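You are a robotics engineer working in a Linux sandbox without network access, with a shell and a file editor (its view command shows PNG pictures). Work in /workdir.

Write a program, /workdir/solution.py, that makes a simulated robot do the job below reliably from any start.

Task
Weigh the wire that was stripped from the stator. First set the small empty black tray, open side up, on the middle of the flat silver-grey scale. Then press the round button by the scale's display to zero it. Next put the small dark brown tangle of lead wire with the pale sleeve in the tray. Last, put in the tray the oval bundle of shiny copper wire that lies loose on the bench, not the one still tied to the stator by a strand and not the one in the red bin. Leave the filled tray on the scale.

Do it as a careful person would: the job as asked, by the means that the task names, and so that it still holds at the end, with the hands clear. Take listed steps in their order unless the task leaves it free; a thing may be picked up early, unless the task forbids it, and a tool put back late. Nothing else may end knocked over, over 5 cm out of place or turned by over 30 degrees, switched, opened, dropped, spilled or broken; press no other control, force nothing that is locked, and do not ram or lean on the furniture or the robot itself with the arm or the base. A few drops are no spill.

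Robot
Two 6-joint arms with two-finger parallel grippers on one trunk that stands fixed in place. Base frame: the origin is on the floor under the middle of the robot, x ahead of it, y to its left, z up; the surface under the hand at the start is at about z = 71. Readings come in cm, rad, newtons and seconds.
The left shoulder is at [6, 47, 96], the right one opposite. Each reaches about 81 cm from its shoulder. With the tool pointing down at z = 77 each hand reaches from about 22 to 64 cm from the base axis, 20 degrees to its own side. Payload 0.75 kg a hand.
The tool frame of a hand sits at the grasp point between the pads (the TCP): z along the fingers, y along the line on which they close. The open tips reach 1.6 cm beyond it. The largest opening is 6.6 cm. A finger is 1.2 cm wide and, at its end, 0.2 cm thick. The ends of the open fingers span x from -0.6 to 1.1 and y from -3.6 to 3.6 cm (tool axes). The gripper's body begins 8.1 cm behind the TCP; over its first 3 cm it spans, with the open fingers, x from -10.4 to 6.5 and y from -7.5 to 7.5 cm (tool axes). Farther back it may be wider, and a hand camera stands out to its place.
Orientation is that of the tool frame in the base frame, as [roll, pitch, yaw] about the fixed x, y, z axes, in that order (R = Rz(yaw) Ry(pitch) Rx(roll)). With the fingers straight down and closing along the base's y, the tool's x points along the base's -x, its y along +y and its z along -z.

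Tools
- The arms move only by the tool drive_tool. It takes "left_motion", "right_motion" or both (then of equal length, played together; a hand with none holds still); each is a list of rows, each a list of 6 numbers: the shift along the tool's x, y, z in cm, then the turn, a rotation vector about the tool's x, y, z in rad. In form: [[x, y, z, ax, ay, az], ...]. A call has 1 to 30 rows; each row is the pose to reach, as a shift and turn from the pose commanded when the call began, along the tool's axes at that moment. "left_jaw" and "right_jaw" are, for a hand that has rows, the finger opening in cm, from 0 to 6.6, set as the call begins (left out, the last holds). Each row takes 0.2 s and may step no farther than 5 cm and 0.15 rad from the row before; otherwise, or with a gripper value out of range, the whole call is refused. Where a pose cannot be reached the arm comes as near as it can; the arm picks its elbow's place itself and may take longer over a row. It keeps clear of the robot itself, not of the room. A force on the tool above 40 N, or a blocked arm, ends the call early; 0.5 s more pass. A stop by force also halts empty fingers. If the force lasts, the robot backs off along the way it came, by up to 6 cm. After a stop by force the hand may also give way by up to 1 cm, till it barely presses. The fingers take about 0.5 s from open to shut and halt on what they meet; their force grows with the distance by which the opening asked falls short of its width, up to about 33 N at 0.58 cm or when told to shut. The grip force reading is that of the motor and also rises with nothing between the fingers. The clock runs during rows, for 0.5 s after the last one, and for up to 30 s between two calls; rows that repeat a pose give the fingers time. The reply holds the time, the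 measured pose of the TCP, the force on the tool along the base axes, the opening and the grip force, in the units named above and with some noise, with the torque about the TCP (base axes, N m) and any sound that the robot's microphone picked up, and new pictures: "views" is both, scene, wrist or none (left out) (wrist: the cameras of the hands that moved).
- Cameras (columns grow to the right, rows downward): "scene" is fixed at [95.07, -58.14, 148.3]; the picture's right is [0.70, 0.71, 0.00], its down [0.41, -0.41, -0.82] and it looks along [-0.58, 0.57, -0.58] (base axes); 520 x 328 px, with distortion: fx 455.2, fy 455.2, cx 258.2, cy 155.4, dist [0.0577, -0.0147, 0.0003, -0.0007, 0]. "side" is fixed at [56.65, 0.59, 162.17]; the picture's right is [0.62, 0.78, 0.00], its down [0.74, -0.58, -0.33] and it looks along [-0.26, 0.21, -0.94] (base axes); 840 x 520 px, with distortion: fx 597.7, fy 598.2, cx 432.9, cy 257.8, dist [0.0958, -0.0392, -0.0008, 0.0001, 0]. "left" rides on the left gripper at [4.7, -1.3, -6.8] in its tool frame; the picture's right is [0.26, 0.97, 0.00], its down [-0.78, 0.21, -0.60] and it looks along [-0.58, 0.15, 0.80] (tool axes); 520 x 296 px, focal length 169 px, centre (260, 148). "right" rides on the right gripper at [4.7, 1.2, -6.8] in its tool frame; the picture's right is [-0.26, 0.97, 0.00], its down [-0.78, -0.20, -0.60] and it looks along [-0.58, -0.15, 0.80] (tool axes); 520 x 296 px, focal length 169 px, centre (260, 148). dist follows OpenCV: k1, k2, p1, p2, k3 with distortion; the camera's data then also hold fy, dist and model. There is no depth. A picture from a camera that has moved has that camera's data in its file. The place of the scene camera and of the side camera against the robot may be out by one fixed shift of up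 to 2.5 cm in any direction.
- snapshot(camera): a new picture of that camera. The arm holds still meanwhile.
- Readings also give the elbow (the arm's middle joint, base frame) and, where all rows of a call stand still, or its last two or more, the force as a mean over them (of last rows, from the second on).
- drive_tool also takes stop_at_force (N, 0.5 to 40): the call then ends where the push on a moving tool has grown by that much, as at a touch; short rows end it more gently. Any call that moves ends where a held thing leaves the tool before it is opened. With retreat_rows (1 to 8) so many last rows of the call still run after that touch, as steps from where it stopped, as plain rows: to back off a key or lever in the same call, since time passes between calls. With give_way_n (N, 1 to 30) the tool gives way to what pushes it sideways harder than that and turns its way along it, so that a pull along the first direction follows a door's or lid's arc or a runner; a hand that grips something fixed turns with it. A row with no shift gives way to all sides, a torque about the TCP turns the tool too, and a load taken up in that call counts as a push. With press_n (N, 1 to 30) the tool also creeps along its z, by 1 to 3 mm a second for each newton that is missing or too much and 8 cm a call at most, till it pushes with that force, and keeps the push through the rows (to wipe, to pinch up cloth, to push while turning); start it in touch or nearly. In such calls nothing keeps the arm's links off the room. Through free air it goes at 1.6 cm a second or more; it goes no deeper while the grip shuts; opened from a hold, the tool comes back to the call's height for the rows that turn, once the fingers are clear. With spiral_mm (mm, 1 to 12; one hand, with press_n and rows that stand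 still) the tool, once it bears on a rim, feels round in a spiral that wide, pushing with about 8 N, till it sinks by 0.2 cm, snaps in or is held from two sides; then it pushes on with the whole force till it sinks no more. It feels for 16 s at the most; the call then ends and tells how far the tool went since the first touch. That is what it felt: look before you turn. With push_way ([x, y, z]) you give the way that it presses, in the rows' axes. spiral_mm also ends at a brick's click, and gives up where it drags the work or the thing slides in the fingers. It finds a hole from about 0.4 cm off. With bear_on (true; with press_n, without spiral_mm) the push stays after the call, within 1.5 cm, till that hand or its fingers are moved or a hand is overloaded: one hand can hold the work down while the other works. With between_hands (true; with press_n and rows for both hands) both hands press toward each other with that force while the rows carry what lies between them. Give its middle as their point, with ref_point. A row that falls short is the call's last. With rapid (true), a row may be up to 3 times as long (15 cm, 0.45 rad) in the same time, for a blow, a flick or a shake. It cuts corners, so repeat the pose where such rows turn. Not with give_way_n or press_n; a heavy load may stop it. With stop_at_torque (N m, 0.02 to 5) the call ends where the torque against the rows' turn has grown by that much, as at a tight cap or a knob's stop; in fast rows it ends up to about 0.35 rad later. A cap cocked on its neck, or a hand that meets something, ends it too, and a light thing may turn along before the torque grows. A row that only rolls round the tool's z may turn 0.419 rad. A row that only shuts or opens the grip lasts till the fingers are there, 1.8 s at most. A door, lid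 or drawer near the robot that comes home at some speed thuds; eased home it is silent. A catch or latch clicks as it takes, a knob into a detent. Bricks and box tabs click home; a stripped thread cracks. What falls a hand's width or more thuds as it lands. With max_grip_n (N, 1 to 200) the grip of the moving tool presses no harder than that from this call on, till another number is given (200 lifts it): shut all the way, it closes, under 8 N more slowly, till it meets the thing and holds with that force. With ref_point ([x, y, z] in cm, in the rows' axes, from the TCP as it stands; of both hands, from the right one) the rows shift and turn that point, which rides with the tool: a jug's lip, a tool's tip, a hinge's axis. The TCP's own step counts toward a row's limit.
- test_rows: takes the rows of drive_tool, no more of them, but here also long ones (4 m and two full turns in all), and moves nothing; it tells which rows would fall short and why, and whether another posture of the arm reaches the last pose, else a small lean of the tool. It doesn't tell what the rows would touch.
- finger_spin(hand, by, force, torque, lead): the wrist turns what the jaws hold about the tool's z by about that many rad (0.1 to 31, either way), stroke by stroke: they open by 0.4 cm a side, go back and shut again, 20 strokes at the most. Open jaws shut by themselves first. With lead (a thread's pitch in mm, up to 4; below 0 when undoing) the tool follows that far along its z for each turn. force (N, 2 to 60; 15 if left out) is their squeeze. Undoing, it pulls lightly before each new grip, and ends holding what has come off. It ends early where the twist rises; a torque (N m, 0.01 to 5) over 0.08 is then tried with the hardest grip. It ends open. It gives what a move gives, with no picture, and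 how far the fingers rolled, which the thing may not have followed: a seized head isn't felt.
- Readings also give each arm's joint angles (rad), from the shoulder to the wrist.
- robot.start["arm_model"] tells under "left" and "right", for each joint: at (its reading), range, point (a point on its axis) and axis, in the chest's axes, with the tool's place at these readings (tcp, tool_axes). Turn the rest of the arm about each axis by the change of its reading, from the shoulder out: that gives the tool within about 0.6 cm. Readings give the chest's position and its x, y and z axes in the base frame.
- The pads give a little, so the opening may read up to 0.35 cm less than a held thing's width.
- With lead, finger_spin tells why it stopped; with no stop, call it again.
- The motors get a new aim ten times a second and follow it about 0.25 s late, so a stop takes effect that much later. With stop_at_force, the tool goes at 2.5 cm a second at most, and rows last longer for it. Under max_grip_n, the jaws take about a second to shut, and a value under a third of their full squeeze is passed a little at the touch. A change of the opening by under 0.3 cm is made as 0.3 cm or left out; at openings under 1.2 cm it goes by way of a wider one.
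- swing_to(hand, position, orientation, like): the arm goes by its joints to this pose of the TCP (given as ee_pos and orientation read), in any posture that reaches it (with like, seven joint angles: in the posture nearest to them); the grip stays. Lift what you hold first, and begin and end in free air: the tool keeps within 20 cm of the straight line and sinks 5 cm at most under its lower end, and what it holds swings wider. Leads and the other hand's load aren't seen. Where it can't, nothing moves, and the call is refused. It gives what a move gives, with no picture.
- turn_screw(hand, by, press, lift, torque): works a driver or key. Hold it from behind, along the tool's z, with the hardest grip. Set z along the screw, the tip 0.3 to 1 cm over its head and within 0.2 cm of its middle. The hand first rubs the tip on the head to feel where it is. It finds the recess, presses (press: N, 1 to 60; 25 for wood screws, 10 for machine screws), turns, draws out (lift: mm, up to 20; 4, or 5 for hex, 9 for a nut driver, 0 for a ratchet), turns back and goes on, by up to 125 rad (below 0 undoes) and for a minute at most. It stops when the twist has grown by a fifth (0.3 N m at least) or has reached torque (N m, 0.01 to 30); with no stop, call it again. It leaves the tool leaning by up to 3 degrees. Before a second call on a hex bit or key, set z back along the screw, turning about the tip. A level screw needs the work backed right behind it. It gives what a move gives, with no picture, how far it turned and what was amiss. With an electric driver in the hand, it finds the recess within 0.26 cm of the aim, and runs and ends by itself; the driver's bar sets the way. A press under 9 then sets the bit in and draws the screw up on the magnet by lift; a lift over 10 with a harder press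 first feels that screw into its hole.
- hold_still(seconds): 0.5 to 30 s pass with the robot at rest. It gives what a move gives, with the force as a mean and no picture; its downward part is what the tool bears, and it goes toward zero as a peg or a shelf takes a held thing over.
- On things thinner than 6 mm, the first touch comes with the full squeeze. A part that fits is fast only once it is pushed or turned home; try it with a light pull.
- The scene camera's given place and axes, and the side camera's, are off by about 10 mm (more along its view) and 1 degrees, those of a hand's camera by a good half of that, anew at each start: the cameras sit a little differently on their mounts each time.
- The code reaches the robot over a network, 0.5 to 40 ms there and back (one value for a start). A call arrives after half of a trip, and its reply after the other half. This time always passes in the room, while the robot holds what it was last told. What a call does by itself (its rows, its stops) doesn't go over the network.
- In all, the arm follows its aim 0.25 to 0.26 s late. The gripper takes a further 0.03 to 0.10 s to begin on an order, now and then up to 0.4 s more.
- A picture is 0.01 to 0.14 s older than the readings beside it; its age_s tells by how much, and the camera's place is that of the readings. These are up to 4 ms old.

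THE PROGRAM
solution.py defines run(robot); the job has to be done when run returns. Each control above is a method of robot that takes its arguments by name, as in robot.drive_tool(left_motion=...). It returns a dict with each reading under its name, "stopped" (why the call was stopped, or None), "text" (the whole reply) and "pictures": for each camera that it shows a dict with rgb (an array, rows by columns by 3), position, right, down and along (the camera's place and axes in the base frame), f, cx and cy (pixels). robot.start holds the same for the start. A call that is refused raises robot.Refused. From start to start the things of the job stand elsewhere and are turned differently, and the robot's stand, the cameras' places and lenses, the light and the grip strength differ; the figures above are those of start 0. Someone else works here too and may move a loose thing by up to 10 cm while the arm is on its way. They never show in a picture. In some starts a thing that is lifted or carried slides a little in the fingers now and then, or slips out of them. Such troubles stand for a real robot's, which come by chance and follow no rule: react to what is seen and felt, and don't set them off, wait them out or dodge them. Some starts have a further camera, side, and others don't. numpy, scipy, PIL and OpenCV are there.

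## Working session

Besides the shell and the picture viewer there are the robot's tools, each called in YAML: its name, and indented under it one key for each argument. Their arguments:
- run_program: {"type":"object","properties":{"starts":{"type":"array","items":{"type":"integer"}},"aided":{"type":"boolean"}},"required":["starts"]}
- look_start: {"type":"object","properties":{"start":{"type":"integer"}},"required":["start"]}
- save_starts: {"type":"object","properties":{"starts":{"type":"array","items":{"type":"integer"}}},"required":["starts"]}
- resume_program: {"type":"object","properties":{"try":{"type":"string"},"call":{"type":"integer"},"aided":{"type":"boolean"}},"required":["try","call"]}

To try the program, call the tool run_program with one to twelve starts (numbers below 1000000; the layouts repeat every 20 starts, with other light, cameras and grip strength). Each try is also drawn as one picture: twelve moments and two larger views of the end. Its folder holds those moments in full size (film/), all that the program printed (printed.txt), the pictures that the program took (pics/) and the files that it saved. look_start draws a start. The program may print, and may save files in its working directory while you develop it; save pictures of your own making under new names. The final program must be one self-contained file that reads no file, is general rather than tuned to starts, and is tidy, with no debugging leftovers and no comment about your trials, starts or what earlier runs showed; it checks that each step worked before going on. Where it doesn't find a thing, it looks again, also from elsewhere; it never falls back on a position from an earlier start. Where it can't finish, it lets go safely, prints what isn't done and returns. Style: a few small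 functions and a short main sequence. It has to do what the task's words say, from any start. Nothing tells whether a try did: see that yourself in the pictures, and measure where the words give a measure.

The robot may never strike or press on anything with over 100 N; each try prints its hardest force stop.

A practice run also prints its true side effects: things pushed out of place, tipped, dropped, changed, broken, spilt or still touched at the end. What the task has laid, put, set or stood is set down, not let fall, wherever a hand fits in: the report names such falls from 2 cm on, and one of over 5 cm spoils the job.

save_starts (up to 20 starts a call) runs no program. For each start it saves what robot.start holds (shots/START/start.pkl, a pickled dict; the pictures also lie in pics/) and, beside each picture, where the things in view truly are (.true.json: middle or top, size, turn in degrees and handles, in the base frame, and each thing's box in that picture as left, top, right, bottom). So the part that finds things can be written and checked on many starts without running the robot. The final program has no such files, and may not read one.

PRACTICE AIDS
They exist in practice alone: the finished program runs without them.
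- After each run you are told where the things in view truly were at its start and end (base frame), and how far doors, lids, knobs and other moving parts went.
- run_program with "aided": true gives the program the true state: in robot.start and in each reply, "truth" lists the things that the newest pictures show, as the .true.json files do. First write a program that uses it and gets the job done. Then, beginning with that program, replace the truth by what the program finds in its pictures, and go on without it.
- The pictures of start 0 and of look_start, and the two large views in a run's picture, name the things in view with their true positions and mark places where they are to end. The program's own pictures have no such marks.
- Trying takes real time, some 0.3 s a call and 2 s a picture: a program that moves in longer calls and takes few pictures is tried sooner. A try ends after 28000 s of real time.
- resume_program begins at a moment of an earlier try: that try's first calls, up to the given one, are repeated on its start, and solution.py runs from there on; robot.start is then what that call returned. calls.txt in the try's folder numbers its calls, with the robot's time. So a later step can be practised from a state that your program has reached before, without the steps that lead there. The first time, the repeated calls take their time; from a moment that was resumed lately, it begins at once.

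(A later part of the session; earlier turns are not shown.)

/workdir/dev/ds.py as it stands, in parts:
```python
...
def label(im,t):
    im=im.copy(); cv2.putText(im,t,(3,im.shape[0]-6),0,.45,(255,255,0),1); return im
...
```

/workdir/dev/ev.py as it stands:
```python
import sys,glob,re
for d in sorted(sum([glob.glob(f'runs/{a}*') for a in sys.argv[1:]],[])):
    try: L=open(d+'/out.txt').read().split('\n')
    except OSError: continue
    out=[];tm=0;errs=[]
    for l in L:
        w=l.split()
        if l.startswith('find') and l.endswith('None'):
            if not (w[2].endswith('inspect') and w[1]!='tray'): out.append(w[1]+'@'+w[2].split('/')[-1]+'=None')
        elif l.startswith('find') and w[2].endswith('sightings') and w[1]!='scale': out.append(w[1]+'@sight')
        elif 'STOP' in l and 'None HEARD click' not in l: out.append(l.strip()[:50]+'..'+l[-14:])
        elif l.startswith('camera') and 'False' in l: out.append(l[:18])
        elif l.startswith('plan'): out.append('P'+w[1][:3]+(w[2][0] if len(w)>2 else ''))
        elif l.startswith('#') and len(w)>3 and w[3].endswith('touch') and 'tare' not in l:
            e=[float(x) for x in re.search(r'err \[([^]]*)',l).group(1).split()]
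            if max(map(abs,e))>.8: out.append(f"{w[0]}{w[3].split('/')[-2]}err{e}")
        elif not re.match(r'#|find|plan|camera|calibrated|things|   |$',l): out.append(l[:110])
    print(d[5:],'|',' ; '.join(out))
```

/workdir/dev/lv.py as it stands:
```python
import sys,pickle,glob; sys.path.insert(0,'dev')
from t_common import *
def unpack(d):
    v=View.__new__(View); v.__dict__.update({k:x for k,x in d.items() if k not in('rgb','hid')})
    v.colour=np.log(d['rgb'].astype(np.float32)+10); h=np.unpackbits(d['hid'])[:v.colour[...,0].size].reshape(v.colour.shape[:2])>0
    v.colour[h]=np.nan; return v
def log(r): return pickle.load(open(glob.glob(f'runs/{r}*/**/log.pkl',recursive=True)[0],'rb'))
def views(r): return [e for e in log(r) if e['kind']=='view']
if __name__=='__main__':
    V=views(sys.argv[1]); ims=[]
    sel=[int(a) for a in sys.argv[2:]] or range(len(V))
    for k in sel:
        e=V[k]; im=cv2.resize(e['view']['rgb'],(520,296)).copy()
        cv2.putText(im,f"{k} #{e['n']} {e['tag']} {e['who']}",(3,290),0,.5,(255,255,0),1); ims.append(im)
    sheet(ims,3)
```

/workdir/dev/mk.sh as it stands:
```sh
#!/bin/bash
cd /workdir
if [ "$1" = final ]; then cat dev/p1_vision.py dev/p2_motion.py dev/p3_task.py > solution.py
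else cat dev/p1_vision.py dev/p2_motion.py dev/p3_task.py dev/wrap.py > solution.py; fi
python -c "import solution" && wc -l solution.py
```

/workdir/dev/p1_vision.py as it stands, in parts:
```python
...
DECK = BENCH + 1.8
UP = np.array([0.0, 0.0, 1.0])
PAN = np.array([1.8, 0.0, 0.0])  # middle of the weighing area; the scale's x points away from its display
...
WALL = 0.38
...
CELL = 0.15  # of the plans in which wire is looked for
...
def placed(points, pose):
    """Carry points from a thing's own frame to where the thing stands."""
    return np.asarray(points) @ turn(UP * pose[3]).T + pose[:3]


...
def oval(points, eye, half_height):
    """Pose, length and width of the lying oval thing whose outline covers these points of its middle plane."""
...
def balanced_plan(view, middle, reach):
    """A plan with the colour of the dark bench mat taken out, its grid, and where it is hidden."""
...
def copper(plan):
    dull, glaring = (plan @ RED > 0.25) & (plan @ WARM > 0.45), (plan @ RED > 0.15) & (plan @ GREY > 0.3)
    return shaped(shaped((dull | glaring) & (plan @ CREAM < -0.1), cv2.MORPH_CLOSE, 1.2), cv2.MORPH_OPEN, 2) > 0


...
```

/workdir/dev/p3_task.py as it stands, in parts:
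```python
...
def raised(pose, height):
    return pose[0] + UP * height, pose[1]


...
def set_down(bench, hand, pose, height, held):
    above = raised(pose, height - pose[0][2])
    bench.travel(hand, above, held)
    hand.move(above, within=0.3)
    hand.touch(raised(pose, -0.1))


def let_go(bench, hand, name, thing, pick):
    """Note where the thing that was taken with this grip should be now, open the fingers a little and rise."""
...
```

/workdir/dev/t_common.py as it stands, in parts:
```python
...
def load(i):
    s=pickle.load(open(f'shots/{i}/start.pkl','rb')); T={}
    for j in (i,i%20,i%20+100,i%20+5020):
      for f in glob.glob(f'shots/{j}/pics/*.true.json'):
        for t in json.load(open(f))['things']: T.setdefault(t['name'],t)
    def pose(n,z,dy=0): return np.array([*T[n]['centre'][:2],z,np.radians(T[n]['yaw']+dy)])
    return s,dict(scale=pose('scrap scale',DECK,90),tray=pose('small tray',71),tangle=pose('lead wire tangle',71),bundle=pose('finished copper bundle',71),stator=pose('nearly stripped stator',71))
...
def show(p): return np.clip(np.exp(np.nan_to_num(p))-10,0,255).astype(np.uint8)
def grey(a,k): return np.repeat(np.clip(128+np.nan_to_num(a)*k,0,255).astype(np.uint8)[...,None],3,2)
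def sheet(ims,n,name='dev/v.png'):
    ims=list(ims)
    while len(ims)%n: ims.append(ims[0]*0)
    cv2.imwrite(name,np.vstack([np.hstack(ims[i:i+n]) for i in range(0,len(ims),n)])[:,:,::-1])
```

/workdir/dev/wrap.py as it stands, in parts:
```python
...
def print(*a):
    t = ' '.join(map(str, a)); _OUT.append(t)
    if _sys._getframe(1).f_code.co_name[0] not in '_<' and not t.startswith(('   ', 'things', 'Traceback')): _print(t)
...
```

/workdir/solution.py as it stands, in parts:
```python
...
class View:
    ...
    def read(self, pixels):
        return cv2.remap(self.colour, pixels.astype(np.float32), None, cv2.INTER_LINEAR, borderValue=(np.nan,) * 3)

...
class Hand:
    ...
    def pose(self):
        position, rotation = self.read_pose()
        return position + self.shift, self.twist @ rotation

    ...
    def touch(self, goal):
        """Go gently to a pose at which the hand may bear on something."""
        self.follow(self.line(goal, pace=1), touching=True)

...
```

run_program:
  starts: [77000,77005,77006,77009,77012,77013,77017,77019,77021,77023,77028,77035]

```text
start 77000: the program ran to its end; ended at 164 s after 90 calls; force stops 0; side effects: none; picture: runs/028_start77000/film.png
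truly, at the start (base frame, cm): small tray middle [32.6, -7.5, 72.5], turned -128.0 degrees; scrap scale pan top [42.8, 13.0, 72.8], turned -90.0 degrees; scrap scale tare button middle [32.4, 7.5, 72.9], slid to -0.0 (shut 0.0, open 0.2); lead wire tangle middle [41.7, 43.8, 72.2], turned -45.0 degrees; finished copper bundle middle [46.6, 33.1, 73.3], turned -91.0 degrees; terminal winding frame middle [31.6, 38.1, 79.2], turned -53.0 degrees; nearly stripped stator middle [28.3, 35.6, 79.1], turned -53.0 degrees; copper wire middle [30.7, 29.3, 77.1]; plain winding frame middle [25.0, 33.1, 79.1], turned -53.0 degrees; scrap scale middle [41.0, 13.0, 71.9], turned -90.0 degrees; broken plastic piece middle [59.4, 28.8, 72.8], turned -80.0 degrees; copper wire ball middle [17.1, 23.7, 72.8], turned -62.0 degrees; spring clip middle [56.3, -9.2, 72.6], turned -60.0 degrees; copper lead snip middle [17.1, -26.8, 71.2], turned 0.0 degrees; broken plastic piece middle [66.4, 31.1, 72.7], turned 110.0 degrees; broken plastic piece middle [62.6, 19.6, 72.8], turned 50.0 degrees
truly, at the end (base frame, cm): small tray middle [43.0, 13.3, 74.3], turned -91.0 degrees; scrap scale pan top [42.8, 13.0, 72.8], turned -90.0 degrees; scrap scale tare button middle [32.4, 7.5, 72.9], slid to -0.0 (shut 0.0, open 0.2); lead wire tangle middle [46.3, 16.5, 74.4], turned 87.0 degrees; finished copper bundle middle [41.8, 12.1, 75.5], turned -45.0 degrees; terminal winding frame middle [31.6, 38.1, 79.2], turned -53.0 degrees; nearly stripped stator middle [28.3, 35.6, 79.1], turned -53.0 degrees; plain winding frame middle [25.0, 33.1, 79.1], turned -53.0 degrees; copper wire middle [30.7, 29.3, 77.1]; long bolt middle [26.6, -31.2, 71.4], turned 132.0 degrees; copper lead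 snip middle [20.1, -34.9, 71.2], turned -70.0 degrees; pliers handle middle [51.8, -46.2, 72.1], turned to 0.0 degrees (shut 0.0, open 32.0); combination pliers middle [56.5, -47.2, 72.0], turned -138.0 degrees; copper bin middle [27.0, -70.5, 75.2], turned -90.0 degrees; finished copper bundle middle [25.0, -71.0, 73.7], turned -105.0 degrees; copper lead snip middle [17.1, -26.8, 71.2], turned 0.0 degrees
truly, parts that move: scrap scale tare button slides from 0 (shut) to 2 (open) mm: -0 at the start, -0 to 2 on the way, -0 at the end; pliers handle turns from 0 (shut) to 32 (open) degrees: 0 at the start, 0 to 0 on the way, 0 at the end
Trouble with 'set the tray on the scale': the grip missed the tray
Done.

start 77005: the program ran to its end; ended at 177 s after 88 calls; force stops 0; side effects: none; picture: runs/028_start77005/film.png
truly, at the start (base frame, cm): small tray middle [44.3, -21.0, 72.5], turned 19.0 degrees; scrap scale pan top [47.8, 8.0, 72.8], turned -90.0 degrees; scrap scale tare button middle [37.4, 2.5, 72.9], slid to -0.0 (shut 0.0, open 0.2); lead wire tangle middle [51.3, 37.7, 72.2], turned 74.0 degrees; finished copper bundle middle [49.2, 24.1, 73.3], turned 96.0 degrees; plain winding frame middle [30.0, 28.1, 79.1], turned -53.0 degrees; nearly stripped stator middle [33.3, 30.6, 79.1], turned -53.0 degrees; terminal winding frame middle [36.6, 33.1, 79.2], turned -53.0 degrees; copper wire middle [35.7, 24.3, 77.1]; scrap scale middle [46.0, 8.0, 71.9], turned -90.0 degrees; spring clip middle [61.3, -14.2, 72.6], turned -60.0 degrees; long bolt middle [31.6, -36.2, 71.4], turned 132.0 degrees; copper lead snip middle [22.1, -31.8, 71.2], turned 0.0 degrees; copper wire ball middle [22.1, 18.7, 72.8], turned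 -62.0 degrees; copper lead snip middle [25.1, -39.9, 71.2], turned -70.0 degrees; plywood board middle [67.6, 7.3, 71.6], turned -89.0 degrees
truly, at the end (base frame, cm): small tray middle [48.2, 8.5, 74.3], turned 0.0 degrees; scrap scale pan top [47.8, 8.0, 72.8], turned -90.0 degrees; scrap scale tare button middle [37.4, 2.5, 72.9], slid to -0.0 (shut 0.0, open 0.2); lead wire tangle middle [45.2, 5.7, 74.4], turned -178.0 degrees; finished copper bundle middle [49.8, 10.2, 75.5], turned -29.0 degrees; terminal winding frame middle [36.6, 33.1, 79.2], turned -53.0 degrees; nearly stripped stator middle [33.3, 30.6, 79.1], turned -53.0 degrees; plain winding frame middle [30.0, 28.1, 79.1], turned -53.0 degrees; long bolt middle [31.6, -36.2, 71.4], turned 132.0 degrees; copper wire middle [35.7, 24.3, 77.1]; copper lead snip middle [25.1, -39.9, 71.2], turned -70.0 degrees; copper lead snip middle [22.1, -31.8, 71.2], turned 0.0 degrees; pliers handle middle [56.8, -51.2, 72.1], turned to 0.0 degrees (shut 0.0, open 32.0); copper wire ball middle [22.1, 18.7, 72.8], turned -62.0 degrees; copper bin middle [32.0, -75.5, 75.2], turned -90.0 degrees; combination pliers middle [61.5, -52.2, 72.0], turned -138.0 degrees
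truly, parts that move: scrap scale tare button slides from 0 (shut) to 2 (open) mm: -0 at the start, -0 to 2 on the way, -0 at the end; pliers handle turns from 0 (shut) to 32 (open) degrees: 0 at the start, 0 to 0 on the way, 0 at the end
Done.

start 77006: the program ran to its end; ended at 221 s after 106 calls; force stops 0; side effects: none; picture: runs/028_start77006/film.png
truly, at the start (base frame, cm): small tray middle [37.6, -10.2, 72.5], turned 109.0 degrees; scrap scale pan top [42.8, 13.0, 72.8], turned -90.0 degrees; scrap scale tare button middle [32.4, 7.5, 72.9], slid to -0.0 (shut 0.0, open 0.2); lead wire tangle middle [45.1, 43.3, 72.2], turned 35.0 degrees; finished copper bundle middle [44.3, 28.6, 73.3], turned 119.0 degrees; terminal winding frame middle [31.6, 38.1, 79.2], turned -53.0 degrees; nearly stripped stator middle [28.3, 35.6, 79.1], turned -53.0 degrees; plain winding frame middle [25.0, 33.1, 79.1], turned -53.0 degrees; copper wire middle [30.7, 29.3, 77.1]; scrap scale middle [41.0, 13.0, 71.9], turned -90.0 degrees; broken plastic piece middle [59.4, 28.8, 72.8], turned -80.0 degrees; spring clip middle [56.3, -9.2, 72.6], turned -60.0 degrees; copper wire ball middle [17.1, 23.7, 72.8], turned -62.0 degrees; broken plastic piece middle [66.4, 31.1, 72.7], turned 110.0 degrees; long bolt middle [26.6, -31.2, 71.4], turned 132.0 degrees; broken plastic piece middle [67.2, 41.6, 72.6], turned -70.0 degrees
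truly, at the end (base frame, cm): small tray middle [43.2, 13.0, 74.3], turned 90.0 degrees; scrap scale pan top [42.8, 13.0, 72.8], turned -90.0 degrees; scrap scale tare button middle [32.4, 7.5, 72.9], slid to -0.0 (shut 0.0, open 0.2); lead wire tangle middle [45.6, 16.3, 74.4], turned -139.0 degrees; finished copper bundle middle [44.3, 10.6, 75.5], turned 46.0 degrees; terminal winding frame middle [31.6, 38.1, 79.2], turned -53.0 degrees; nearly stripped stator middle [28.3, 35.6, 79.1], turned -53.0 degrees; plain winding frame middle [25.0, 33.1, 79.1], turned -53.0 degrees; copper wire middle [30.7, 29.3, 77.1]; long bolt middle [26.6, -31.2, 71.4], turned 132.0 degrees; copper lead snip middle [20.1, -34.9, 71.2], turned -70.0 degrees; pliers handle middle [51.8, -46.2, 72.1], turned to 0.0 degrees (shut 0.0, open 32.0); combination pliers middle [56.5, -47.2, 72.0], turned -138.0 degrees; copper bin middle [27.0, -70.5, 75.2], turned -90.0 degrees; finished copper bundle middle [25.0, -71.0, 73.7], turned -105.0 degrees; copper lead snip middle [17.1, -26.8, 71.2], turned 0.0 degrees
truly, parts that move: scrap scale tare button slides from 0 (shut) to 2 (open) mm: -0 at the start, -0 to 2 on the way, -0 at the end; pliers handle turns from 0 (shut) to 32 (open) degrees: 0 at the start, 0 to 0 on the way, 0 at the end
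Trouble with 'set the tray on the scale': the grip missed the tray
Trouble with 'set the tray on the scale': the tray isn't seen at its place yet
Done.

start 77009: the program ran to its end; ended at 172 s after 79 calls; force stops 0; side effects: none; picture: runs/028_start77009/film.png
truly, at the start (base frame, cm): small tray middle [35.8, -14.5, 72.5], turned 156.0 degrees; scrap scale pan top [47.8, 8.0, 72.8], turned -90.0 degrees; scrap scale tare button middle [37.4, 2.5, 72.9], slid to -0.0 (shut 0.0, open 0.2); lead wire tangle middle [43.2, 45.2, 72.2], turned -42.0 degrees; finished copper bundle middle [51.0, 25.0, 73.3], turned 0.0 degrees; plain winding frame middle [30.0, 28.1, 79.1], turned -53.0 degrees; nearly stripped stator middle [33.3, 30.6, 79.1], turned -53.0 degrees; terminal winding frame middle [36.6, 33.1, 79.2], turned -53.0 degrees; copper wire middle [35.7, 24.4, 77.1]; scrap scale middle [46.0, 8.0, 71.9], turned -90.0 degrees; copper wire ball middle [22.1, 18.7, 72.8], turned -62.0 degrees; spring clip middle [61.3, -14.2, 72.6], turned -60.0 degrees; copper lead snip middle [22.1, -31.8, 71.2], turned 0.0 degrees; long bolt middle [31.6, -36.2, 71.4], turned 132.0 degrees; broken plastic piece middle [64.4, 23.8, 72.8], turned -80.0 degrees; copper lead snip middle [25.1, -39.9, 71.2], turned -70.0 degrees
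truly, at the end (base frame, cm): small tray middle [47.8, 7.6, 74.3], turned -90.0 degrees; scrap scale pan top [47.8, 8.0, 72.8], turned -90.0 degrees; scrap scale tare button middle [37.4, 2.5, 72.9], slid to -0.0 (shut 0.0, open 0.2); lead wire tangle middle [50.9, 10.3, 74.4], turned 92.0 degrees; finished copper bundle middle [47.3, 6.4, 75.5], turned 90.0 degrees; terminal winding frame middle [36.6, 33.1, 79.2], turned -53.0 degrees; nearly stripped stator middle [33.3, 30.6, 79.1], turned -53.0 degrees; plain winding frame middle [30.0, 28.1, 79.1], turned -53.0 degrees; long bolt middle [31.6, -36.2, 71.4], turned 132.0 degrees; copper wire middle [35.7, 24.4, 77.1]; copper lead snip middle [25.1, -39.9, 71.2], turned -70.0 degrees; copper lead snip middle [22.1, -31.8, 71.2], turned 0.0 degrees; pliers handle middle [56.9, -51.2, 72.1], turned to 0.0 degrees (shut 0.0, open 32.0); copper wire ball middle [22.1, 18.7, 72.8], turned -62.0 degrees; copper bin middle [32.0, -75.5, 75.2], turned -90.0 degrees; combination pliers middle [61.5, -52.2, 72.0], turned -138.0 degrees
truly, parts that move: scrap scale tare button slides from 0 (shut) to 2 (open) mm: -0 at the start, -0 to 2 on the way, -0 at the end; pliers handle turns from 0 (shut) to 32 (open) degrees: 0 at the start, 0 to 0 on the way, 0 at the end
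Trouble with 'put the bundle in the tray': the bundle isn't seen at its place yet
Done.

start 77012: the program ran to its end; ended at 196 s after 95 calls; force stops 0; side effects: none; picture: runs/028_start77012/film.png
truly, at the start (base frame, cm): small tray middle [44.6, -17.7, 72.5], turned -128.0 degrees; scrap scale pan top [47.8, 3.0, 72.8], turned -90.0 degrees; scrap scale tare button middle [37.4, -2.5, 72.9], slid to -0.0 (shut 0.0, open 0.2); lead wire tangle middle [46.0, 31.4, 72.2], turned -80.0 degrees; finished copper bundle middle [49.6, 20.1, 73.3], turned 87.0 degrees; terminal winding frame middle [36.6, 28.1, 79.2], turned -53.0 degrees; nearly stripped stator middle [33.3, 25.6, 79.1], turned -53.0 degrees; plain winding frame middle [30.0, 23.1, 79.1], turned -53.0 degrees; copper wire middle [35.7, 19.4, 77.1]; scrap scale middle [46.0, 3.0, 71.9], turned -90.0 degrees; copper wire ball middle [22.1, 13.7, 72.8], turned -62.0 degrees; spring clip middle [61.3, -19.2, 72.6], turned -60.0 degrees; broken plastic piece middle [64.4, 18.8, 72.8], turned -80.0 degrees; copper lead snip middle [22.1, -36.8, 71.2], turned 0.0 degrees; long bolt middle [31.6, -41.2, 71.4], turned 132.0 degrees
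truly, at the end (base frame, cm): small tray middle [48.4, 3.3, 74.3], turned 91.0 degrees; scrap scale pan top [47.8, 3.0, 72.8], turned -90.0 degrees; scrap scale tare button middle [37.4, -2.5, 72.9], slid to -0.0 (shut 0.0, open 0.2); lead wire tangle middle [46.0, -1.1, 74.4], turned 2.0 degrees; finished copper bundle middle [48.1, 4.9, 75.5], turned 135.0 degrees; terminal winding frame middle [36.6, 28.1, 79.2], turned -53.0 degrees; nearly stripped stator middle [33.3, 25.6, 79.1], turned -53.0 degrees; plain winding frame middle [30.0, 23.1, 79.1], turned -53.0 degrees; long bolt middle [31.6, -41.2, 71.4], turned 132.0 degrees; copper lead snip middle [25.1, -44.9, 71.2], turned -70.0 degrees; copper lead snip middle [22.1, -36.8, 71.2], turned 0.0 degrees; copper wire middle [35.7, 19.4, 77.1]; pliers handle middle [56.9, -56.2, 72.1], turned to 0.0 degrees (shut 0.0, open 32.0); combination pliers middle [61.5, -57.2, 72.0], turned -138.0 degrees; copper wire ball middle [22.1, 13.7, 72.8], turned -62.0 degrees
truly, parts that move: scrap scale tare button slides from 0 (shut) to 2 (open) mm: -0 at the start, -0 to 2 on the way, -0 at the end; pliers handle turns from 0 (shut) to 32 (open) degrees: 0 at the start, 0 to 0 on the way, 0 at the end
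Trouble with 'set the tray on the scale': the grip missed the tray
Done.

start 77013: the program ran to its end; ended at 175 s after 85 calls; force stops 0; side effects: none; picture: runs/028_start77013/film.png
truly, at the start (base frame, cm): small tray middle [36.8, -16.6, 72.5], turned -87.0 degrees; scrap scale pan top [42.8, 3.0, 72.8], turned -90.0 degrees; scrap scale tare button middle [32.4, -2.5, 72.9], slid to -0.0 (shut 0.0, open 0.2); lead wire tangle middle [41.9, 36.5, 72.2], turned -172.0 degrees; finished copper bundle middle [45.0, 20.8, 73.3], turned -69.0 degrees; terminal winding frame middle [31.6, 28.1, 79.2], turned -53.0 degrees; copper wire middle [30.7, 19.3, 77.1]; nearly stripped stator middle [28.3, 25.6, 79.1], turned -53.0 degrees; plain winding frame middle [25.0, 23.1, 79.1], turned -53.0 degrees; spring clip middle [56.3, -19.2, 72.6], turned -60.0 degrees; scrap scale middle [41.0, 3.0, 71.9], turned -90.0 degrees; broken plastic piece middle [59.4, 18.8, 72.8], turned -80.0 degrees; long bolt middle [26.6, -41.2, 71.4], turned 132.0 degrees; broken plastic piece middle [62.6, 9.6, 72.8], turned 50.0 degrees; plywood board middle [62.6, 2.3, 71.6], turned -89.0 degrees; broken plastic piece middle [66.4, 21.1, 72.7], turned 110.0 degrees
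truly, at the end (base frame, cm): small tray middle [43.2, 2.8, 74.3], turned -90.0 degrees; scrap scale pan top [42.8, 3.0, 72.8], turned -90.0 degrees; scrap scale tare button middle [32.4, -2.5, 72.9], slid to -0.0 (shut 0.0, open 0.2); lead wire tangle middle [46.9, 6.9, 74.4], turned -95.0 degrees; finished copper bundle middle [43.6, 1.3, 75.5], turned 140.0 degrees; terminal winding frame middle [31.6, 28.1, 79.2], turned -53.0 degrees; nearly stripped stator middle [28.3, 25.6, 79.1], turned -53.0 degrees; long bolt middle [26.6, -41.2, 71.4], turned 132.0 degrees; plain winding frame middle [25.0, 23.1, 79.1], turned -53.0 degrees; copper wire middle [30.7, 19.3, 77.1]; pliers handle middle [51.8, -56.2, 72.1], turned to 0.0 degrees (shut 0.0, open 32.0); combination pliers middle [56.5, -57.2, 72.0], turned -138.0 degrees
truly, parts that move: scrap scale tare button slides from 0 (shut) to 2 (open) mm: -0 at the start, -0 to 2 on the way, -0 at the end; pliers handle turns from 0 (shut) to 32 (open) degrees: 0 at the start, 0 to 0 on the way, 0 at the end
Trouble with 'put the tangle in the tray': the tangle isn't seen at its place yet
Done.

start 77017: the program ran to its end; ended at 177 s after 84 calls; force stops 0; side effects: none; picture: runs/028_start77017/film.png
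truly, at the start (base frame, cm): small tray middle [37.9, -23.6, 72.5], turned -110.0 degrees; scrap scale pan top [42.8, 3.0, 72.8], turned -90.0 degrees; scrap scale tare button middle [32.4, -2.5, 72.9], slid to -0.0 (shut 0.0, open 0.2); lead wire tangle middle [43.6, 34.9, 72.2], turned -67.0 degrees; finished copper bundle middle [46.0, 20.0, 73.3], turned 0.0 degrees; terminal winding frame middle [31.6, 28.1, 79.2], turned -53.0 degrees; nearly stripped stator middle [28.3, 25.6, 79.1], turned -53.0 degrees; copper wire middle [30.7, 19.3, 77.1]; plain winding frame middle [25.0, 23.1, 79.1], turned -53.0 degrees; scrap scale middle [41.0, 3.0, 71.9], turned -90.0 degrees; copper wire ball middle [17.1, 13.7, 72.8], turned -62.0 degrees; broken plastic piece middle [59.4, 18.8, 72.8], turned -80.0 degrees; broken plastic piece middle [62.6, 9.6, 72.8], turned 50.0 degrees; broken plastic piece middle [66.4, 21.1, 72.7], turned 110.0 degrees; spring clip middle [56.3, -19.2, 72.6], turned -60.0 degrees; plywood board middle [62.6, 2.3, 71.6], turned -89.0 degrees
truly, at the end (base frame, cm): small tray middle [42.5, 2.8, 74.3], turned -90.0 degrees; scrap scale pan top [42.8, 3.0, 72.8], turned -90.0 degrees; scrap scale tare button middle [32.4, -2.5, 72.9], slid to -0.0 (shut 0.0, open 0.2); lead wire tangle middle [45.4, 7.1, 74.4], turned 91.0 degrees; finished copper bundle middle [42.6, 1.6, 75.5], turned -180.0 degrees; terminal winding frame middle [31.6, 28.1, 79.2], turned -53.0 degrees; nearly stripped stator middle [28.3, 25.6, 79.1], turned -53.0 degrees; plain winding frame middle [25.0, 23.1, 79.1], turned -53.0 degrees; long bolt middle [26.6, -41.2, 71.4], turned 132.0 degrees; copper lead snip middle [20.1, -44.9, 71.2], turned -70.0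 degrees; copper wire middle [30.7, 19.3, 77.1]; copper lead snip middle [17.1, -36.8, 71.2], turned 0.0 degrees; pliers handle middle [51.8, -56.2, 72.1], turned to 0.0 degrees (shut 0.0, open 32.0); combination pliers middle [56.5, -57.2, 72.0], turned -138.0 degrees
truly, parts that move: scrap scale tare button slides from 0 (shut) to 2 (open) mm: -0 at the start, -0 to 2 on the way, -0 at the end; pliers handle turns from 0 (shut) to 32 (open) degrees: 0 at the start, 0 to 0 on the way, 0 at the end
Done.

start 77019: the program ran to its end; ended at 173 s after 86 calls; force stops 0; side effects: none; picture: runs/028_start77019/film.png
truly, at the start (base frame, cm): small tray middle [30.6, -21.8, 72.5], turned -164.0 degrees; scrap scale pan top [42.8, 3.0, 72.8], turned -90.0 degrees; scrap scale tare button middle [32.4, -2.5, 72.9], slid to -0.0 (shut 0.0, open 0.2); lead wire tangle middle [40.8, 41.1, 72.2], turned -88.0 degrees; finished copper bundle middle [45.2, 19.7, 73.3], turned -71.0 degrees; terminal winding frame middle [31.6, 28.1, 79.2], turned -53.0 degrees; nearly stripped stator middle [28.3, 25.6, 79.1], turned -53.0 degrees; copper wire middle [30.7, 19.3, 77.1]; plain winding frame middle [25.0, 23.1, 79.1], turned -53.0 degrees; scrap scale middle [41.0, 3.0, 71.9], turned -90.0 degrees; copper wire ball middle [17.1, 13.7, 72.8], turned -62.0 degrees; broken plastic piece middle [59.4, 18.8, 72.8], turned -80.0 degrees; broken plastic piece middle [62.6, 9.6, 72.8], turned 50.0 degrees; broken plastic piece middle [66.4, 21.1, 72.7], turned 110.0 degrees; plywood board middle [62.6, 2.3, 71.6], turned -89.0 degrees; broken plastic piece middle [68.9, 15.0, 72.9], turned -10.0 degrees
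truly, at the end (base frame, cm): small tray middle [42.9, 2.8, 74.3], turned 89.0 degrees; scrap scale pan top [42.8, 3.0, 72.8], turned -90.0 degrees; scrap scale tare button middle [32.4, -2.5, 72.9], slid to -0.0 (shut 0.0, open 0.2); lead wire tangle middle [46.8, 7.4, 74.4], turned 114.0 degrees; finished copper bundle middle [43.1, 1.8, 75.5], turned 92.0 degrees; terminal winding frame middle [31.6, 28.1, 79.2], turned -53.0 degrees; nearly stripped stator middle [28.3, 25.6, 79.1], turned -53.0 degrees; long bolt middle [26.6, -41.2, 71.4], turned 132.0 degrees; plain winding frame middle [25.0, 23.1, 79.1], turned -53.0 degrees; copper lead snip middle [20.1, -44.9, 71.2], turned -70.0 degrees; copper wire middle [30.7, 19.3, 77.1]; copper lead snip middle [17.1, -36.8, 71.2], turned 0.0 degrees; pliers handle middle [51.8, -56.2, 72.1], turned to 0.0 degrees (shut 0.0, open 32.0); combination pliers middle [56.5, -57.2, 72.0], turned -138.0 degrees
truly, parts that move: scrap scale tare button slides from 0 (shut) to 2 (open) mm: -0 at the start, -0 to 2 on the way, -0 at the end; pliers handle turns from 0 (shut) to 32 (open) degrees: 0 at the start, 0 to 0 on the way, 0 at the end
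Trouble with 'put the bundle in the tray': the bundle isn't seen at its place yet
Done.

start 77021: the program ran to its end; ended at 163 s after 78 calls; force stops 0; side effects: none; picture: runs/028_start77021/film.png
truly, at the start (base frame, cm): small tray middle [41.1, -13.6, 72.5], turned 169.0 degrees; scrap scale pan top [47.8, 8.0, 72.8], turned -90.0 degrees; scrap scale tare button middle [37.4, 2.5, 72.9], slid to -0.0 (shut 0.0, open 0.2); lead wire tangle middle [51.9, 50.2, 72.2], turned -46.0 degrees; finished copper bundle middle [51.0, 24.1, 73.3], turned -91.0 degrees; terminal winding frame middle [36.6, 33.1, 79.2], turned -53.0 degrees; nearly stripped stator middle [33.3, 30.6, 79.1], turned -53.0 degrees; copper wire middle [35.7, 24.4, 77.1]; plain winding frame middle [30.0, 28.1, 79.1], turned -53.0 degrees; scrap scale middle [46.0, 8.0, 71.9], turned -90.0 degrees; copper wire ball middle [22.1, 18.7, 72.8], turned -62.0 degrees; broken plastic piece middle [64.4, 23.8, 72.8], turned -80.0 degrees; copper lead snip middle [22.1, -31.8, 71.2], turned 0.0 degrees; broken plastic piece middle [67.6, 14.6, 72.8], turned 50.0 degrees; broken plastic piece middle [71.4, 26.1, 72.7], turned 110.0 degrees; long bolt middle [31.6, -36.2, 71.4], turned 132.0 degrees
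truly, at the end (base frame, cm): small tray middle [47.9, 8.3, 74.3], turned -179.0 degrees; scrap scale pan top [47.8, 8.0, 72.8], turned -90.0 degrees; scrap scale tare button middle [37.4, 2.5, 72.9], slid to -0.0 (shut 0.0, open 0.2); lead wire tangle middle [44.0, 5.1, 74.4], turned 179.0 degrees; finished copper bundle middle [50.2, 8.3, 75.5], turned 92.0 degrees; terminal winding frame middle [36.6, 33.1, 79.2], turned -53.0 degrees; nearly stripped stator middle [33.3, 30.6, 79.1], turned -53.0 degrees; plain winding frame middle [30.0, 28.1, 79.1], turned -53.0 degrees; long bolt middle [31.6, -36.2, 71.4], turned 132.0 degrees; copper wire middle [35.7, 24.4, 77.1]; copper lead snip middle [22.1, -31.8, 71.2], turned 0.0 degrees; pliers handle middle [56.9, -51.2, 72.1], turned to 0.0 degrees (shut 0.0, open 32.0); copper wire ball middle [22.1, 18.7, 72.8], turned -62.0 degrees; copper bin middle [32.0, -75.5, 75.2], turned -90.0 degrees; combination pliers middle [61.5, -52.2, 72.0], turned -138.0 degrees; finished copper bundle middle [30.0, -76.0, 73.7], turned -105.0 degrees
truly, parts that move: scrap scale tare button slides from 0 (shut) to 2 (open) mm: -0 at the start, -0 to 2 on the way, -0 at the end; pliers handle turns from 0 (shut) to 32 (open) degrees: 0 at the start, 0 to 0 on the way, 0 at the end
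Done.

start 77023: the program ran to its end; ended at 147 s after 78 calls; force stops 0; side effects: none; picture: runs/028_start77023/film.png
truly, at the start (base frame, cm): small tray middle [39.3, -20.4, 72.5], turned -83.0 degrees; scrap scale pan top [47.8, 8.0, 72.8], turned -90.0 degrees; scrap scale tare button middle [37.4, 2.5, 72.9], slid to -0.0 (shut 0.0, open 0.2); lead wire tangle middle [49.9, 38.1, 72.2], turned 148.0 degrees; finished copper bundle middle [48.1, 26.5, 73.3], turned -91.0 degrees; plain winding frame middle [30.0, 28.1, 79.1], turned -53.0 degrees; copper wire middle [35.7, 24.4, 77.1]; nearly stripped stator middle [33.3, 30.6, 79.1], turned -53.0 degrees; terminal winding frame middle [36.6, 33.1, 79.2], turned -53.0 degrees; copper wire ball middle [22.1, 18.7, 72.8], turned -62.0 degrees; scrap scale middle [46.0, 8.0, 71.9], turned -90.0 degrees; broken plastic piece middle [64.4, 23.8, 72.8], turned -80.0 degrees; broken plastic piece middle [67.6, 14.6, 72.8], turned 50.0 degrees; copper lead snip middle [22.1, -31.8, 71.2], turned 0.0 degrees; plywood board middle [67.6, 7.3, 71.6], turned -89.0 degrees; broken plastic piece middle [71.4, 26.1, 72.7], turned 110.0 degrees
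truly, at the end (base frame, cm): small tray middle [48.4, 8.1, 74.3], turned -2.0 degrees; scrap scale pan top [47.8, 8.0, 72.8], turned -90.0 degrees; scrap scale tare button middle [37.4, 2.5, 72.9], slid to -0.0 (shut 0.0, open 0.2); lead wire tangle middle [44.8, 4.7, 74.4], turned -178.0 degrees; finished copper bundle middle [48.5, 9.2, 75.5], turned -45.0 degrees; terminal winding frame middle [36.6, 33.1, 79.2], turned -53.0 degrees; nearly stripped stator middle [33.3, 30.6, 79.1], turned -53.0 degrees; plain winding frame middle [30.0, 28.1, 79.1], turned -53.0 degrees; long bolt middle [31.6, -36.2, 71.4], turned 132.0 degrees; copper wire middle [35.7, 24.4, 77.1]; copper lead snip middle [25.1, -39.9, 71.2], turned -70.0 degrees; copper lead snip middle [22.1, -31.8, 71.2], turned 0.0 degrees; pliers handle middle [56.9, -51.2, 72.1], turned to 0.0 degrees (shut 0.0, open 32.0); copper wire ball middle [22.1, 18.7, 72.8], turned -62.0 degrees; combination pliers middle [61.5, -52.2, 72.0], turned -138.0 degrees; copper bin middle [32.0, -75.5, 75.2], turned -90.0 degrees
truly, parts that move: scrap scale tare button slides from 0 (shut) to 2 (open) mm: -0 at the start, -0 to 2 on the way, -0 at the end; pliers handle turns from 0 (shut) to 32 (open) degrees: 0 at the start, 0 to 0 on the way, 0 at the end
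Done.

start 77028: the program ran to its end; ended at 174 s after 83 calls; force stops 0; side effects: none; picture: runs/028_start77028/film.png
truly, at the start (base frame, cm): small tray middle [37.3, -14.2, 72.5], turned -120.0 degrees; scrap scale pan top [42.8, 8.0, 72.8], turned -90.0 degrees; scrap scale tare button middle [32.4, 2.5, 72.9], slid to -0.0 (shut 0.0, open 0.2); lead wire tangle middle [41.0, 44.3, 72.2], turned 77.0 degrees; finished copper bundle middle [42.7, 27.4, 73.3], turned -76.0 degrees; terminal winding frame middle [31.6, 33.1, 79.2], turned -53.0 degrees; nearly stripped stator middle [28.3, 30.6, 79.1], turned -53.0 degrees; plain winding frame middle [25.0, 28.1, 79.1], turned -53.0 degrees; copper wire middle [30.7, 24.4, 77.1]; scrap scale middle [41.0, 8.0, 71.9], turned -90.0 degrees; broken plastic piece middle [59.4, 23.8, 72.8], turned -80.0 degrees; broken plastic piece middle [67.2, 36.6, 72.6], turned -70.0 degrees; connector housing middle [69.5, 46.0, 73.5], turned -86.0 degrees; broken plastic piece middle [66.4, 26.1, 72.7], turned 110.0 degrees; copper wire ball middle [17.1, 18.7, 72.8], turned -62.0 degrees; spring clip middle [56.3, -14.2, 72.6], turned -60.0 degrees
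truly, at the end (base frame, cm): small tray middle [42.5, 8.0, 74.3], turned -90.0 degrees; scrap scale pan top [42.8, 8.0, 72.8], turned -90.0 degrees; scrap scale tare button middle [32.4, 2.5, 72.9], slid to -0.0 (shut 0.0, open 0.2); lead wire tangle middle [45.9, 12.8, 74.4], turned -148.0 degrees; finished copper bundle middle [43.3, 6.6, 75.5], turned 51.0 degrees; terminal winding frame middle [31.6, 33.1, 79.2], turned -53.0 degrees; nearly stripped stator middle [28.3, 30.6, 79.1], turned -53.0 degrees; plain winding frame middle [25.0, 28.1, 79.1], turned -53.0 degrees; copper wire middle [30.7, 24.4, 77.1]; long bolt middle [26.6, -36.2, 71.4], turned 132.0 degrees; copper lead snip middle [20.1, -39.9, 71.2], turned -70.0 degrees; pliers handle middle [51.9, -51.2, 72.1], turned to 0.0 degrees (shut 0.0, open 32.0); copper lead snip middle [17.1, -31.8, 71.2], turned 0.0 degrees; combination pliers middle [56.5, -52.2, 72.0], turned -138.0 degrees; copper wire ball middle [17.1, 18.7, 72.8], turned -62.0 degrees; copper bin middle [27.0, -75.5, 75.2], turned -90.0 degrees
truly, parts that move: scrap scale tare button slides from 0 (shut) to 2 (open) mm: -0 at the start, -0 to 2 on the way, -0 at the end; pliers handle turns from 0 (shut) to 32 (open) degrees: 0 at the start, 0 to 0 on the way, 0 at the end
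Done.

start 77035: the program ran to its end; ended at 161 s after 81 calls; force stops 0; side effects: none; picture: runs/028_start77035/film.png
truly, at the start (base frame, cm): small tray middle [36.7, -16.0, 72.5], turned -101.0 degrees; scrap scale pan top [47.8, 8.0, 72.8], turned -90.0 degrees; scrap scale tare button middle [37.4, 2.5, 72.9], slid to -0.0 (shut 0.0, open 0.2); lead wire tangle middle [50.3, 37.6, 72.2], turned -92.0 degrees; finished copper bundle middle [51.0, 25.0, 73.3], turned 0.0 degrees; terminal winding frame middle [36.6, 33.1, 79.2], turned -53.0 degrees; nearly stripped stator middle [33.3, 30.6, 79.1], turned -53.0 degrees; plain winding frame middle [30.0, 28.1, 79.1], turned -53.0 degrees; copper wire middle [35.7, 24.3, 77.1]; copper wire ball middle [22.1, 18.7, 72.8], turned -62.0 degrees; scrap scale middle [46.0, 8.0, 71.9], turned -90.0 degrees; copper lead snip middle [22.1, -31.8, 71.2], turned 0.0 degrees; broken plastic piece middle [64.4, 23.8, 72.8], turned -80.0 degrees; long bolt middle [31.6, -36.2, 71.4], turned 132.0 degrees; spring clip middle [61.3, -14.2, 72.6], turned -60.0 degrees; broken plastic piece middle [67.6, 14.6, 72.8], turned 50.0 degrees
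truly, at the end (base frame, cm): small tray middle [48.6, 8.7, 74.3], turned -90.0 degrees; scrap scale pan top [47.8, 8.0, 72.8], turned -90.0 degrees; scrap scale tare button middle [37.4, 2.5, 72.9], slid to -0.0 (shut 0.0, open 0.2); lead wire tangle middle [51.9, 12.0, 74.4], turned -92.0 degrees; finished copper bundle middle [48.7, 6.1, 75.5], turned 179.0 degrees; terminal winding frame middle [36.6, 33.1, 79.2], turned -53.0 degrees; nearly stripped stator middle [33.3, 30.6, 79.1], turned -53.0 degrees; plain winding frame middle [30.0, 28.1, 79.1], turned -53.0 degrees; copper wire middle [35.7, 24.3, 77.1]; long bolt middle [31.6, -36.2, 71.4], turned 132.0 degrees; copper lead snip middle [25.1, -39.9, 71.2], turned -70.0 degrees; copper lead snip middle [22.1, -31.8, 71.2], turned 0.0 degrees; pliers handle middle [56.8, -51.2, 72.1], turned to 0.0 degrees (shut 0.0, open 32.0); copper wire ball middle [22.1, 18.7, 72.8], turned -62.0 degrees; combination pliers middle [61.5, -52.2, 72.0], turned -138.0 degrees; copper bin middle [32.0, -75.5, 75.2], turned -90.0 degrees
truly, parts that move: scrap scale tare button slides from 0 (shut) to 2 (open) mm: -0 at the start, -0 to 2 on the way, -0 at the end; pliers handle turns from 0 (shut) to 32 (open) degrees: 0 at the start, 0 to 0 on the way, 0 at the end
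Done.
```

```bash
cd /workdir; python dev/ev.py 028 | cut -c1-400 | grep -v "| Ptra. ; Ptanl ; Pbunl ; Done"; for s in 77000 77006 77012; do echo $s; grep "^find tray.*close_look" runs/028_start$s/out.txt | cut -c40-; done; for s in 77009 77013 77019; do echo $s; grep "^find \(tangle\|bundle\) persist/put/\(inspect\|approach/close\)" runs/028_start$s/out.txt | tail -6 | sed 's/persist.put.//'; done
```

```text
028_start77000 | Ptral ; Trouble with 'set the tray on the scale': the grip missed the tray ; Ptral ; Ptral ; Ptanl ; Pbunl ; Done.
028_start77005 | Ptrar ; #31set_downerr[0.48, 0.17, 1.19] ; Ptanl ; Pbunl ; Done.
028_start77006 | Ptral ; Trouble with 'set the tray on the scale': the grip missed the tray ; Ptral ; Ptrar ; #42set_downerr[0.3, 0.69, 1.49] ; Trouble with 'set the tray on the scale': the tray isn't seen at its place yet ; Ptral ; #59set_downerr[0.03, -0.11, 0.94] ; Ptanl ; Pbunl ; Done.
028_start77009 | Ptrar ; Ptanl ; Ptanl ; #57set_downerr[0.26, -0.28, 0.89] ; Pbunl ; Trouble with 'put the bundle in the tray': the bundle isn't seen at its place yet ; Pbunl ; Done.
028_start77012 | Ptrar ; Trouble with 'set the tray on the scale': the grip missed the tray ; Ptrar ; Ptrar ; Ptanl ; #73set_downerr[0.09, -0.21, 0.9] ; Pbunl ; Done.
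028_start77013 | Ptrar ; Ptanl ; #59set_downerr[0.31, -0.14, 0.81] ; Trouble with 'put the tangle in the tray': the tangle isn't seen at its place yet ; Ptanl ; Pbunl ; Done.
028_start77017 | tangle@survey=None ; Ptrar ; Ptanl ; Pbunl ; #79set_downerr[0.27, -0.35, 0.9] ; Done.
028_start77019 | Ptrar ; Ptanl ; Ptanl ; Pbunl ; Trouble with 'put the bundle in the tray': the bundle isn't seen at its place yet ; Pbunl ; Done.
028_start77023 | Ptrar ; Ptanl ; Pbunl ; #67takeerr[0.45, 0.15, 0.93] ; Done.
028_start77035 | tangle@survey=None ; Ptrar ; #32set_downerr[0.45, 0.4, 1.52] ; Ptanl ; Pbunl ; Done.
77000
ok [31.93 -7.17 71.   51.31]
ok [26.44 -6.31 71.   50.32]
ok [26.44 -6.23 71.   49.96]
77006
ok [ 37.04 -11.21  71.   110.16]
ok [ 38.09 -20.38  71.   111.17]
ok [ 37.2  -19.73  71.   111.06]
ok [41.96  7.89 72.8  91.95]
77012
ok [ 46.46 -16.36  71.    52.35]
ok [ 38.77 -21.12  71.    52.72]
ok [ 39.   -21.07  71.    53.21]
77009
find tangle inspect [52.57 11.5  73.18 89.82]
find bundle inspect None
find bundle approach/close_look [ 52.86  26.3   71.   179.38]
find tangle inspect None
find bundle inspect None
find bundle approach/close_look [49.01  7.86 73.18 87.35]
77013
find tangle inspect None
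find bundle inspect None
find tangle approach/close_look [44.11  7.4  73.18 85.43]
find bundle approach/close_look [ 42.48  21.07  71.   108.31]
find tangle inspect [44.53  8.1  73.18 88.52]
find bundle inspect [ 41.41   2.37  73.18 138.84]
77019
find tangle inspect [46.69  7.95 73.18 75.8 ]
find bundle inspect None
find bundle approach/close_look [ 46.    20.41  71.   107.37]
find tangle inspect [ 47.59   8.37  73.18 104.4 ]
find bundle inspect None
find bundle approach/close_look [44.    2.46 73.18 92.36]
```

```bash
cd /workdir; grep -h "^#3[12] \|^#42 " runs/028_start77035/out.txt runs/028_start77006/out.txt | grep set_down/touch | cut -c1-170; cat > dev/n5.py <<'E'
import sys,glob; sys.path.insert(0,'dev')
from lv import *
ims=[]
for r in '028_start77009','028_start77019','023_start2011':
    e=[e for e in views(r) if 'inspect' in e['who']][-1]; v=unpack(e['view'])
    pan=placed(PAN,e['things']['scale']); pan[2]=DECK+WALL
    plan,grid,hidden=balanced_plan(v,pan+2.3*UP,12)
    m=copper(plan); labels,count=ndimage.label(m)
    print(r,[np.round(oval(grid[labels==k],v.eye,2.3)[1:],1) for k in range(1,count+1)], set(labels[ndimage.binary_dilation(hidden,border_value=1)]))
    p,_=v.plan(pan+2.3*UP,12,CELL)
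    ims+=[cv2.resize(show(p),(320,320)),cv2.resize(grey(m*1.,100),(320,320))]
sheet(ims,4)
E
python dev/n5.py
```

```text
#32 t58 r persist/put/carry/set_down/touch 6 to [46.79  1.12 75.43] err [0.45 0.4  1.52] deg [ 1.2 -1.  -0.1] F [-5.3 -6.6  6. ] gap 0.34
#42 t86 r persist/put/carry/set_down/touch 6 to [35.57  7.73 75.  ] err [0.3  0.69 1.49] deg [ 1.9 -0.8  0.4] F [-10.7 -15.2  13.4] gap 0.35
028_start77009 [array([10.3,  5.3])] {np.int32(0), np.int32(1)}
028_start77019 [array([10.3,  5.6])] {np.int32(0), np.int32(1)}
023_start2011 [array([10.6,  5.4])] {np.int32(0), np.int32(1)}
```

View /workdir/dev/v.png

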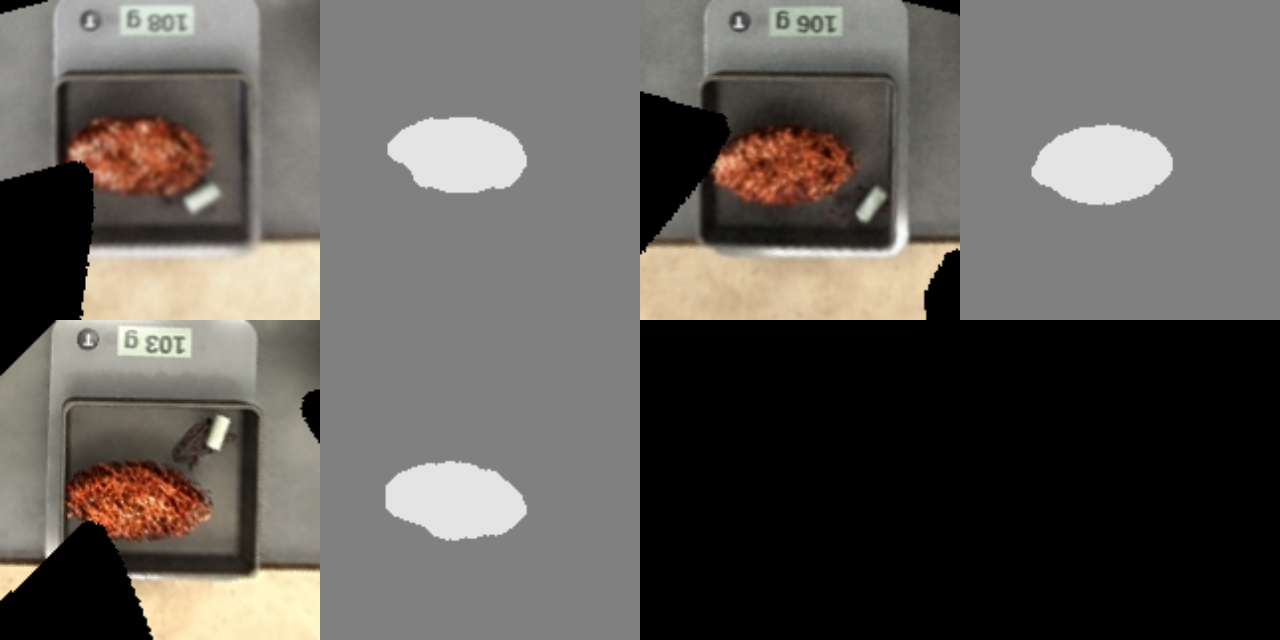

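```bash
cd /workdir; python - <<'E'
import sys,glob; sys.path.insert(0,'dev')
from lv import *
for r,n in ('028_start77035',32),('028_start77006',42),('028_start77005',31),('025_start2014',31):
    L={e['n']:e for e in log(r) if e['kind']=='call'}
    print(r)
    for k in n-2,n-1,n,n+1,n+2:
        rep=L[k]['reply']; kw=L[k]['kw']; m=kw.get('right_motion')
        print(' ',k,np.array(rep['right_ee_pos']),np.array(rep['right_joint angles'])[[0,1,3,4,5,6]],np.array(rep['right_force']),rep['right_finger_gap'], np.array(m[-1]) if m else '')
s,T=load(15); print(np.array(s['arm_model']['right']['range'])[[0,1,3,4,5,6]].T)
E
```

```text
028_start77035
  30 [48.17  0.22 77.83] [ 0.96  1.08  0.81 -0.47  1.02  1.12] [ 5.7  7.9 -9.3] 0.34 [-0.38  0.16 -0.47 -0.01 -0.01 -0.  ]
  31 [48.28  0.44 78.5 ] [ 0.96  1.06  0.82 -0.47  1.02  1.12] [17.8 27.8 -9. ] 0.34 [-0.39 -0.09 -0.34 -0.01  0.    0.01]
  32 [48.74  0.66 76.76] [ 0.96  1.11  0.79 -0.48  0.98  1.15] [-5.3 -6.6  6. ] 0.34 [ 2.4  -0.39  4.27  0.03  0.01 -0.01]
  33 [48.63  0.61 76.47] [ 0.96  1.11  0.81 -0.48  0.98  1.15] [ 8.4 14.8 -1.7] 2.04 [0. 0. 0. 0. 0. 0.]
  34 [48.81  0.89 84.25] [ 0.96  0.99  0.77 -0.45  1.1   1.08] [ 6.2  8.4 -6.8] 2.04 [-5.27  0.36 -8.87 -0.04 -0.03  0.02]
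028_start77006
  40 [36.74  8.03 78.78] [ 0.96  0.93  1.1   0.5   0.73 -0.85] [-14.  -19.1   3.3] 0.35 [-1.33  0.97  0.89 -0.1  -0.   -0.17]
  41 [36.71  8.36 78.52] [ 0.96  0.95  1.07  0.51  0.74 -0.85] [-12.9 -17.    3.8] 0.35 [-0.09 -0.02  0.42 -0.01 -0.01  0.  ]
  42 [37.07  8.98 76.81] [ 0.96  0.99  1.06  0.55  0.69 -0.91] [-10.7 -15.2  13.4] 0.35 [ 1.66 -0.36  2.72  0.01 -0.    0.01]
  43 [36.95  8.72 75.81] [ 0.96  1.01  1.06  0.55  0.69 -0.91] [ -8.  -11.6   5.7] 1.94 [0. 0. 0. 0. 0. 0.]
  44 [37.08  8.54 82.14] [ 0.96  0.9   1.05  0.48  0.8  -0.83] [ 1.9  3.  -8. ] 1.96 [-5.59  0.35 -7.78  0.02 -0.04 -0.02]
028_start77005
  29 [40.59  7.53 77.67] [ 0.91  1.05  0.87  0.4   0.88 -0.81] [20.6 24.9 -9.5] 0.34 [-1.34  0.26 -1.77  0.01 -0.03 -0.  ]
  30 [40.54  7.86 78.87] [ 0.91  1.04  0.87  0.42  0.89 -0.81] [ 0.8  0.9 -9.9] 0.34 [-1.12 -0.37 -1.17  0.01 -0.02 -0.01]
  31 [41.28  7.98 76.91] [ 0.91  1.09  0.84  0.42  0.85 -0.84] [-16.2 -20.1   4.7] 0.34 [ 3.03 -0.19  4.35 -0.    0.03  0.01]
  32 [41.41  8.09 76.99] [ 0.91  1.09  0.84  0.42  0.84 -0.84] [-11.3 -14.    4. ] 2.05 [0. 0. 0. 0. 0. 0.]
  33 [41.69  8.14 84.57] [ 0.9   0.98  0.8   0.38  0.98 -0.79] [-0.6  1.  -9.1] 2.05 [-5.46 -0.36 -8.87  0.03 -0.04 -0.02]
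025_start2014
  29 [36.49  7.92 78.1 ] [ 0.98  0.96  1.02  0.39  0.81 -0.86] [14.5 22.  -9.3] 0.32 [-1.66  0.03 -1.93  0.01 -0.04 -0.01]
  30 [36.65  8.07 78.93] [ 0.98  0.95  1.02  0.37  0.81 -0.85] [ 3.3  4.  -9.7] 0.32 [-0.93 -0.32 -0.82  0.02 -0.01 -0.01]
  31 [36.63  8.56 76.73] [ 0.98  1.    1.01  0.39  0.77 -0.87] [-12.7 -19.6   5.1] 0.32 [ 2.59  0.46  4.47 -0.02  0.02  0.01]
  32 [36.68  8.74 76.83] [ 0.98  1.    1.01  0.4   0.76 -0.88] [-11.4 -17.6   3.5] 2.05 [0. 0. 0. 0. 0. 0.]
  33 [36.63  9.11 84.29] [ 0.99  0.89  0.97  0.35  0.89 -0.81] [-1.3 -1.1 -7.9] 2.05 [-5.3  -0.38 -8.63  0.03 -0.04 -0.02]
[[-3.05 -1.82  0.03 -3.05 -1.83 -3.05]
 [ 3.05  1.22  3.11  3.05  2.2   3.05]]
```

```bash
cd /workdir; python - <<'E'
p='dev/p3_task.py'; s=open(p).read()
s=s.replace('''    hand.touch(raised(pose, -0.1))
''','''    hand.touch(raised(pose, -0.1))
    if hand.pose()[0][2] > pose[0][2] + 0.8:  # friction may have held the arm back
        hand.touch(raised(pose, -0.9))
''')
open(p,'w').write(s)
E
dev/mk.sh; cp solution.py dev/solution_029.py
```

```text
1020 solution.py
```

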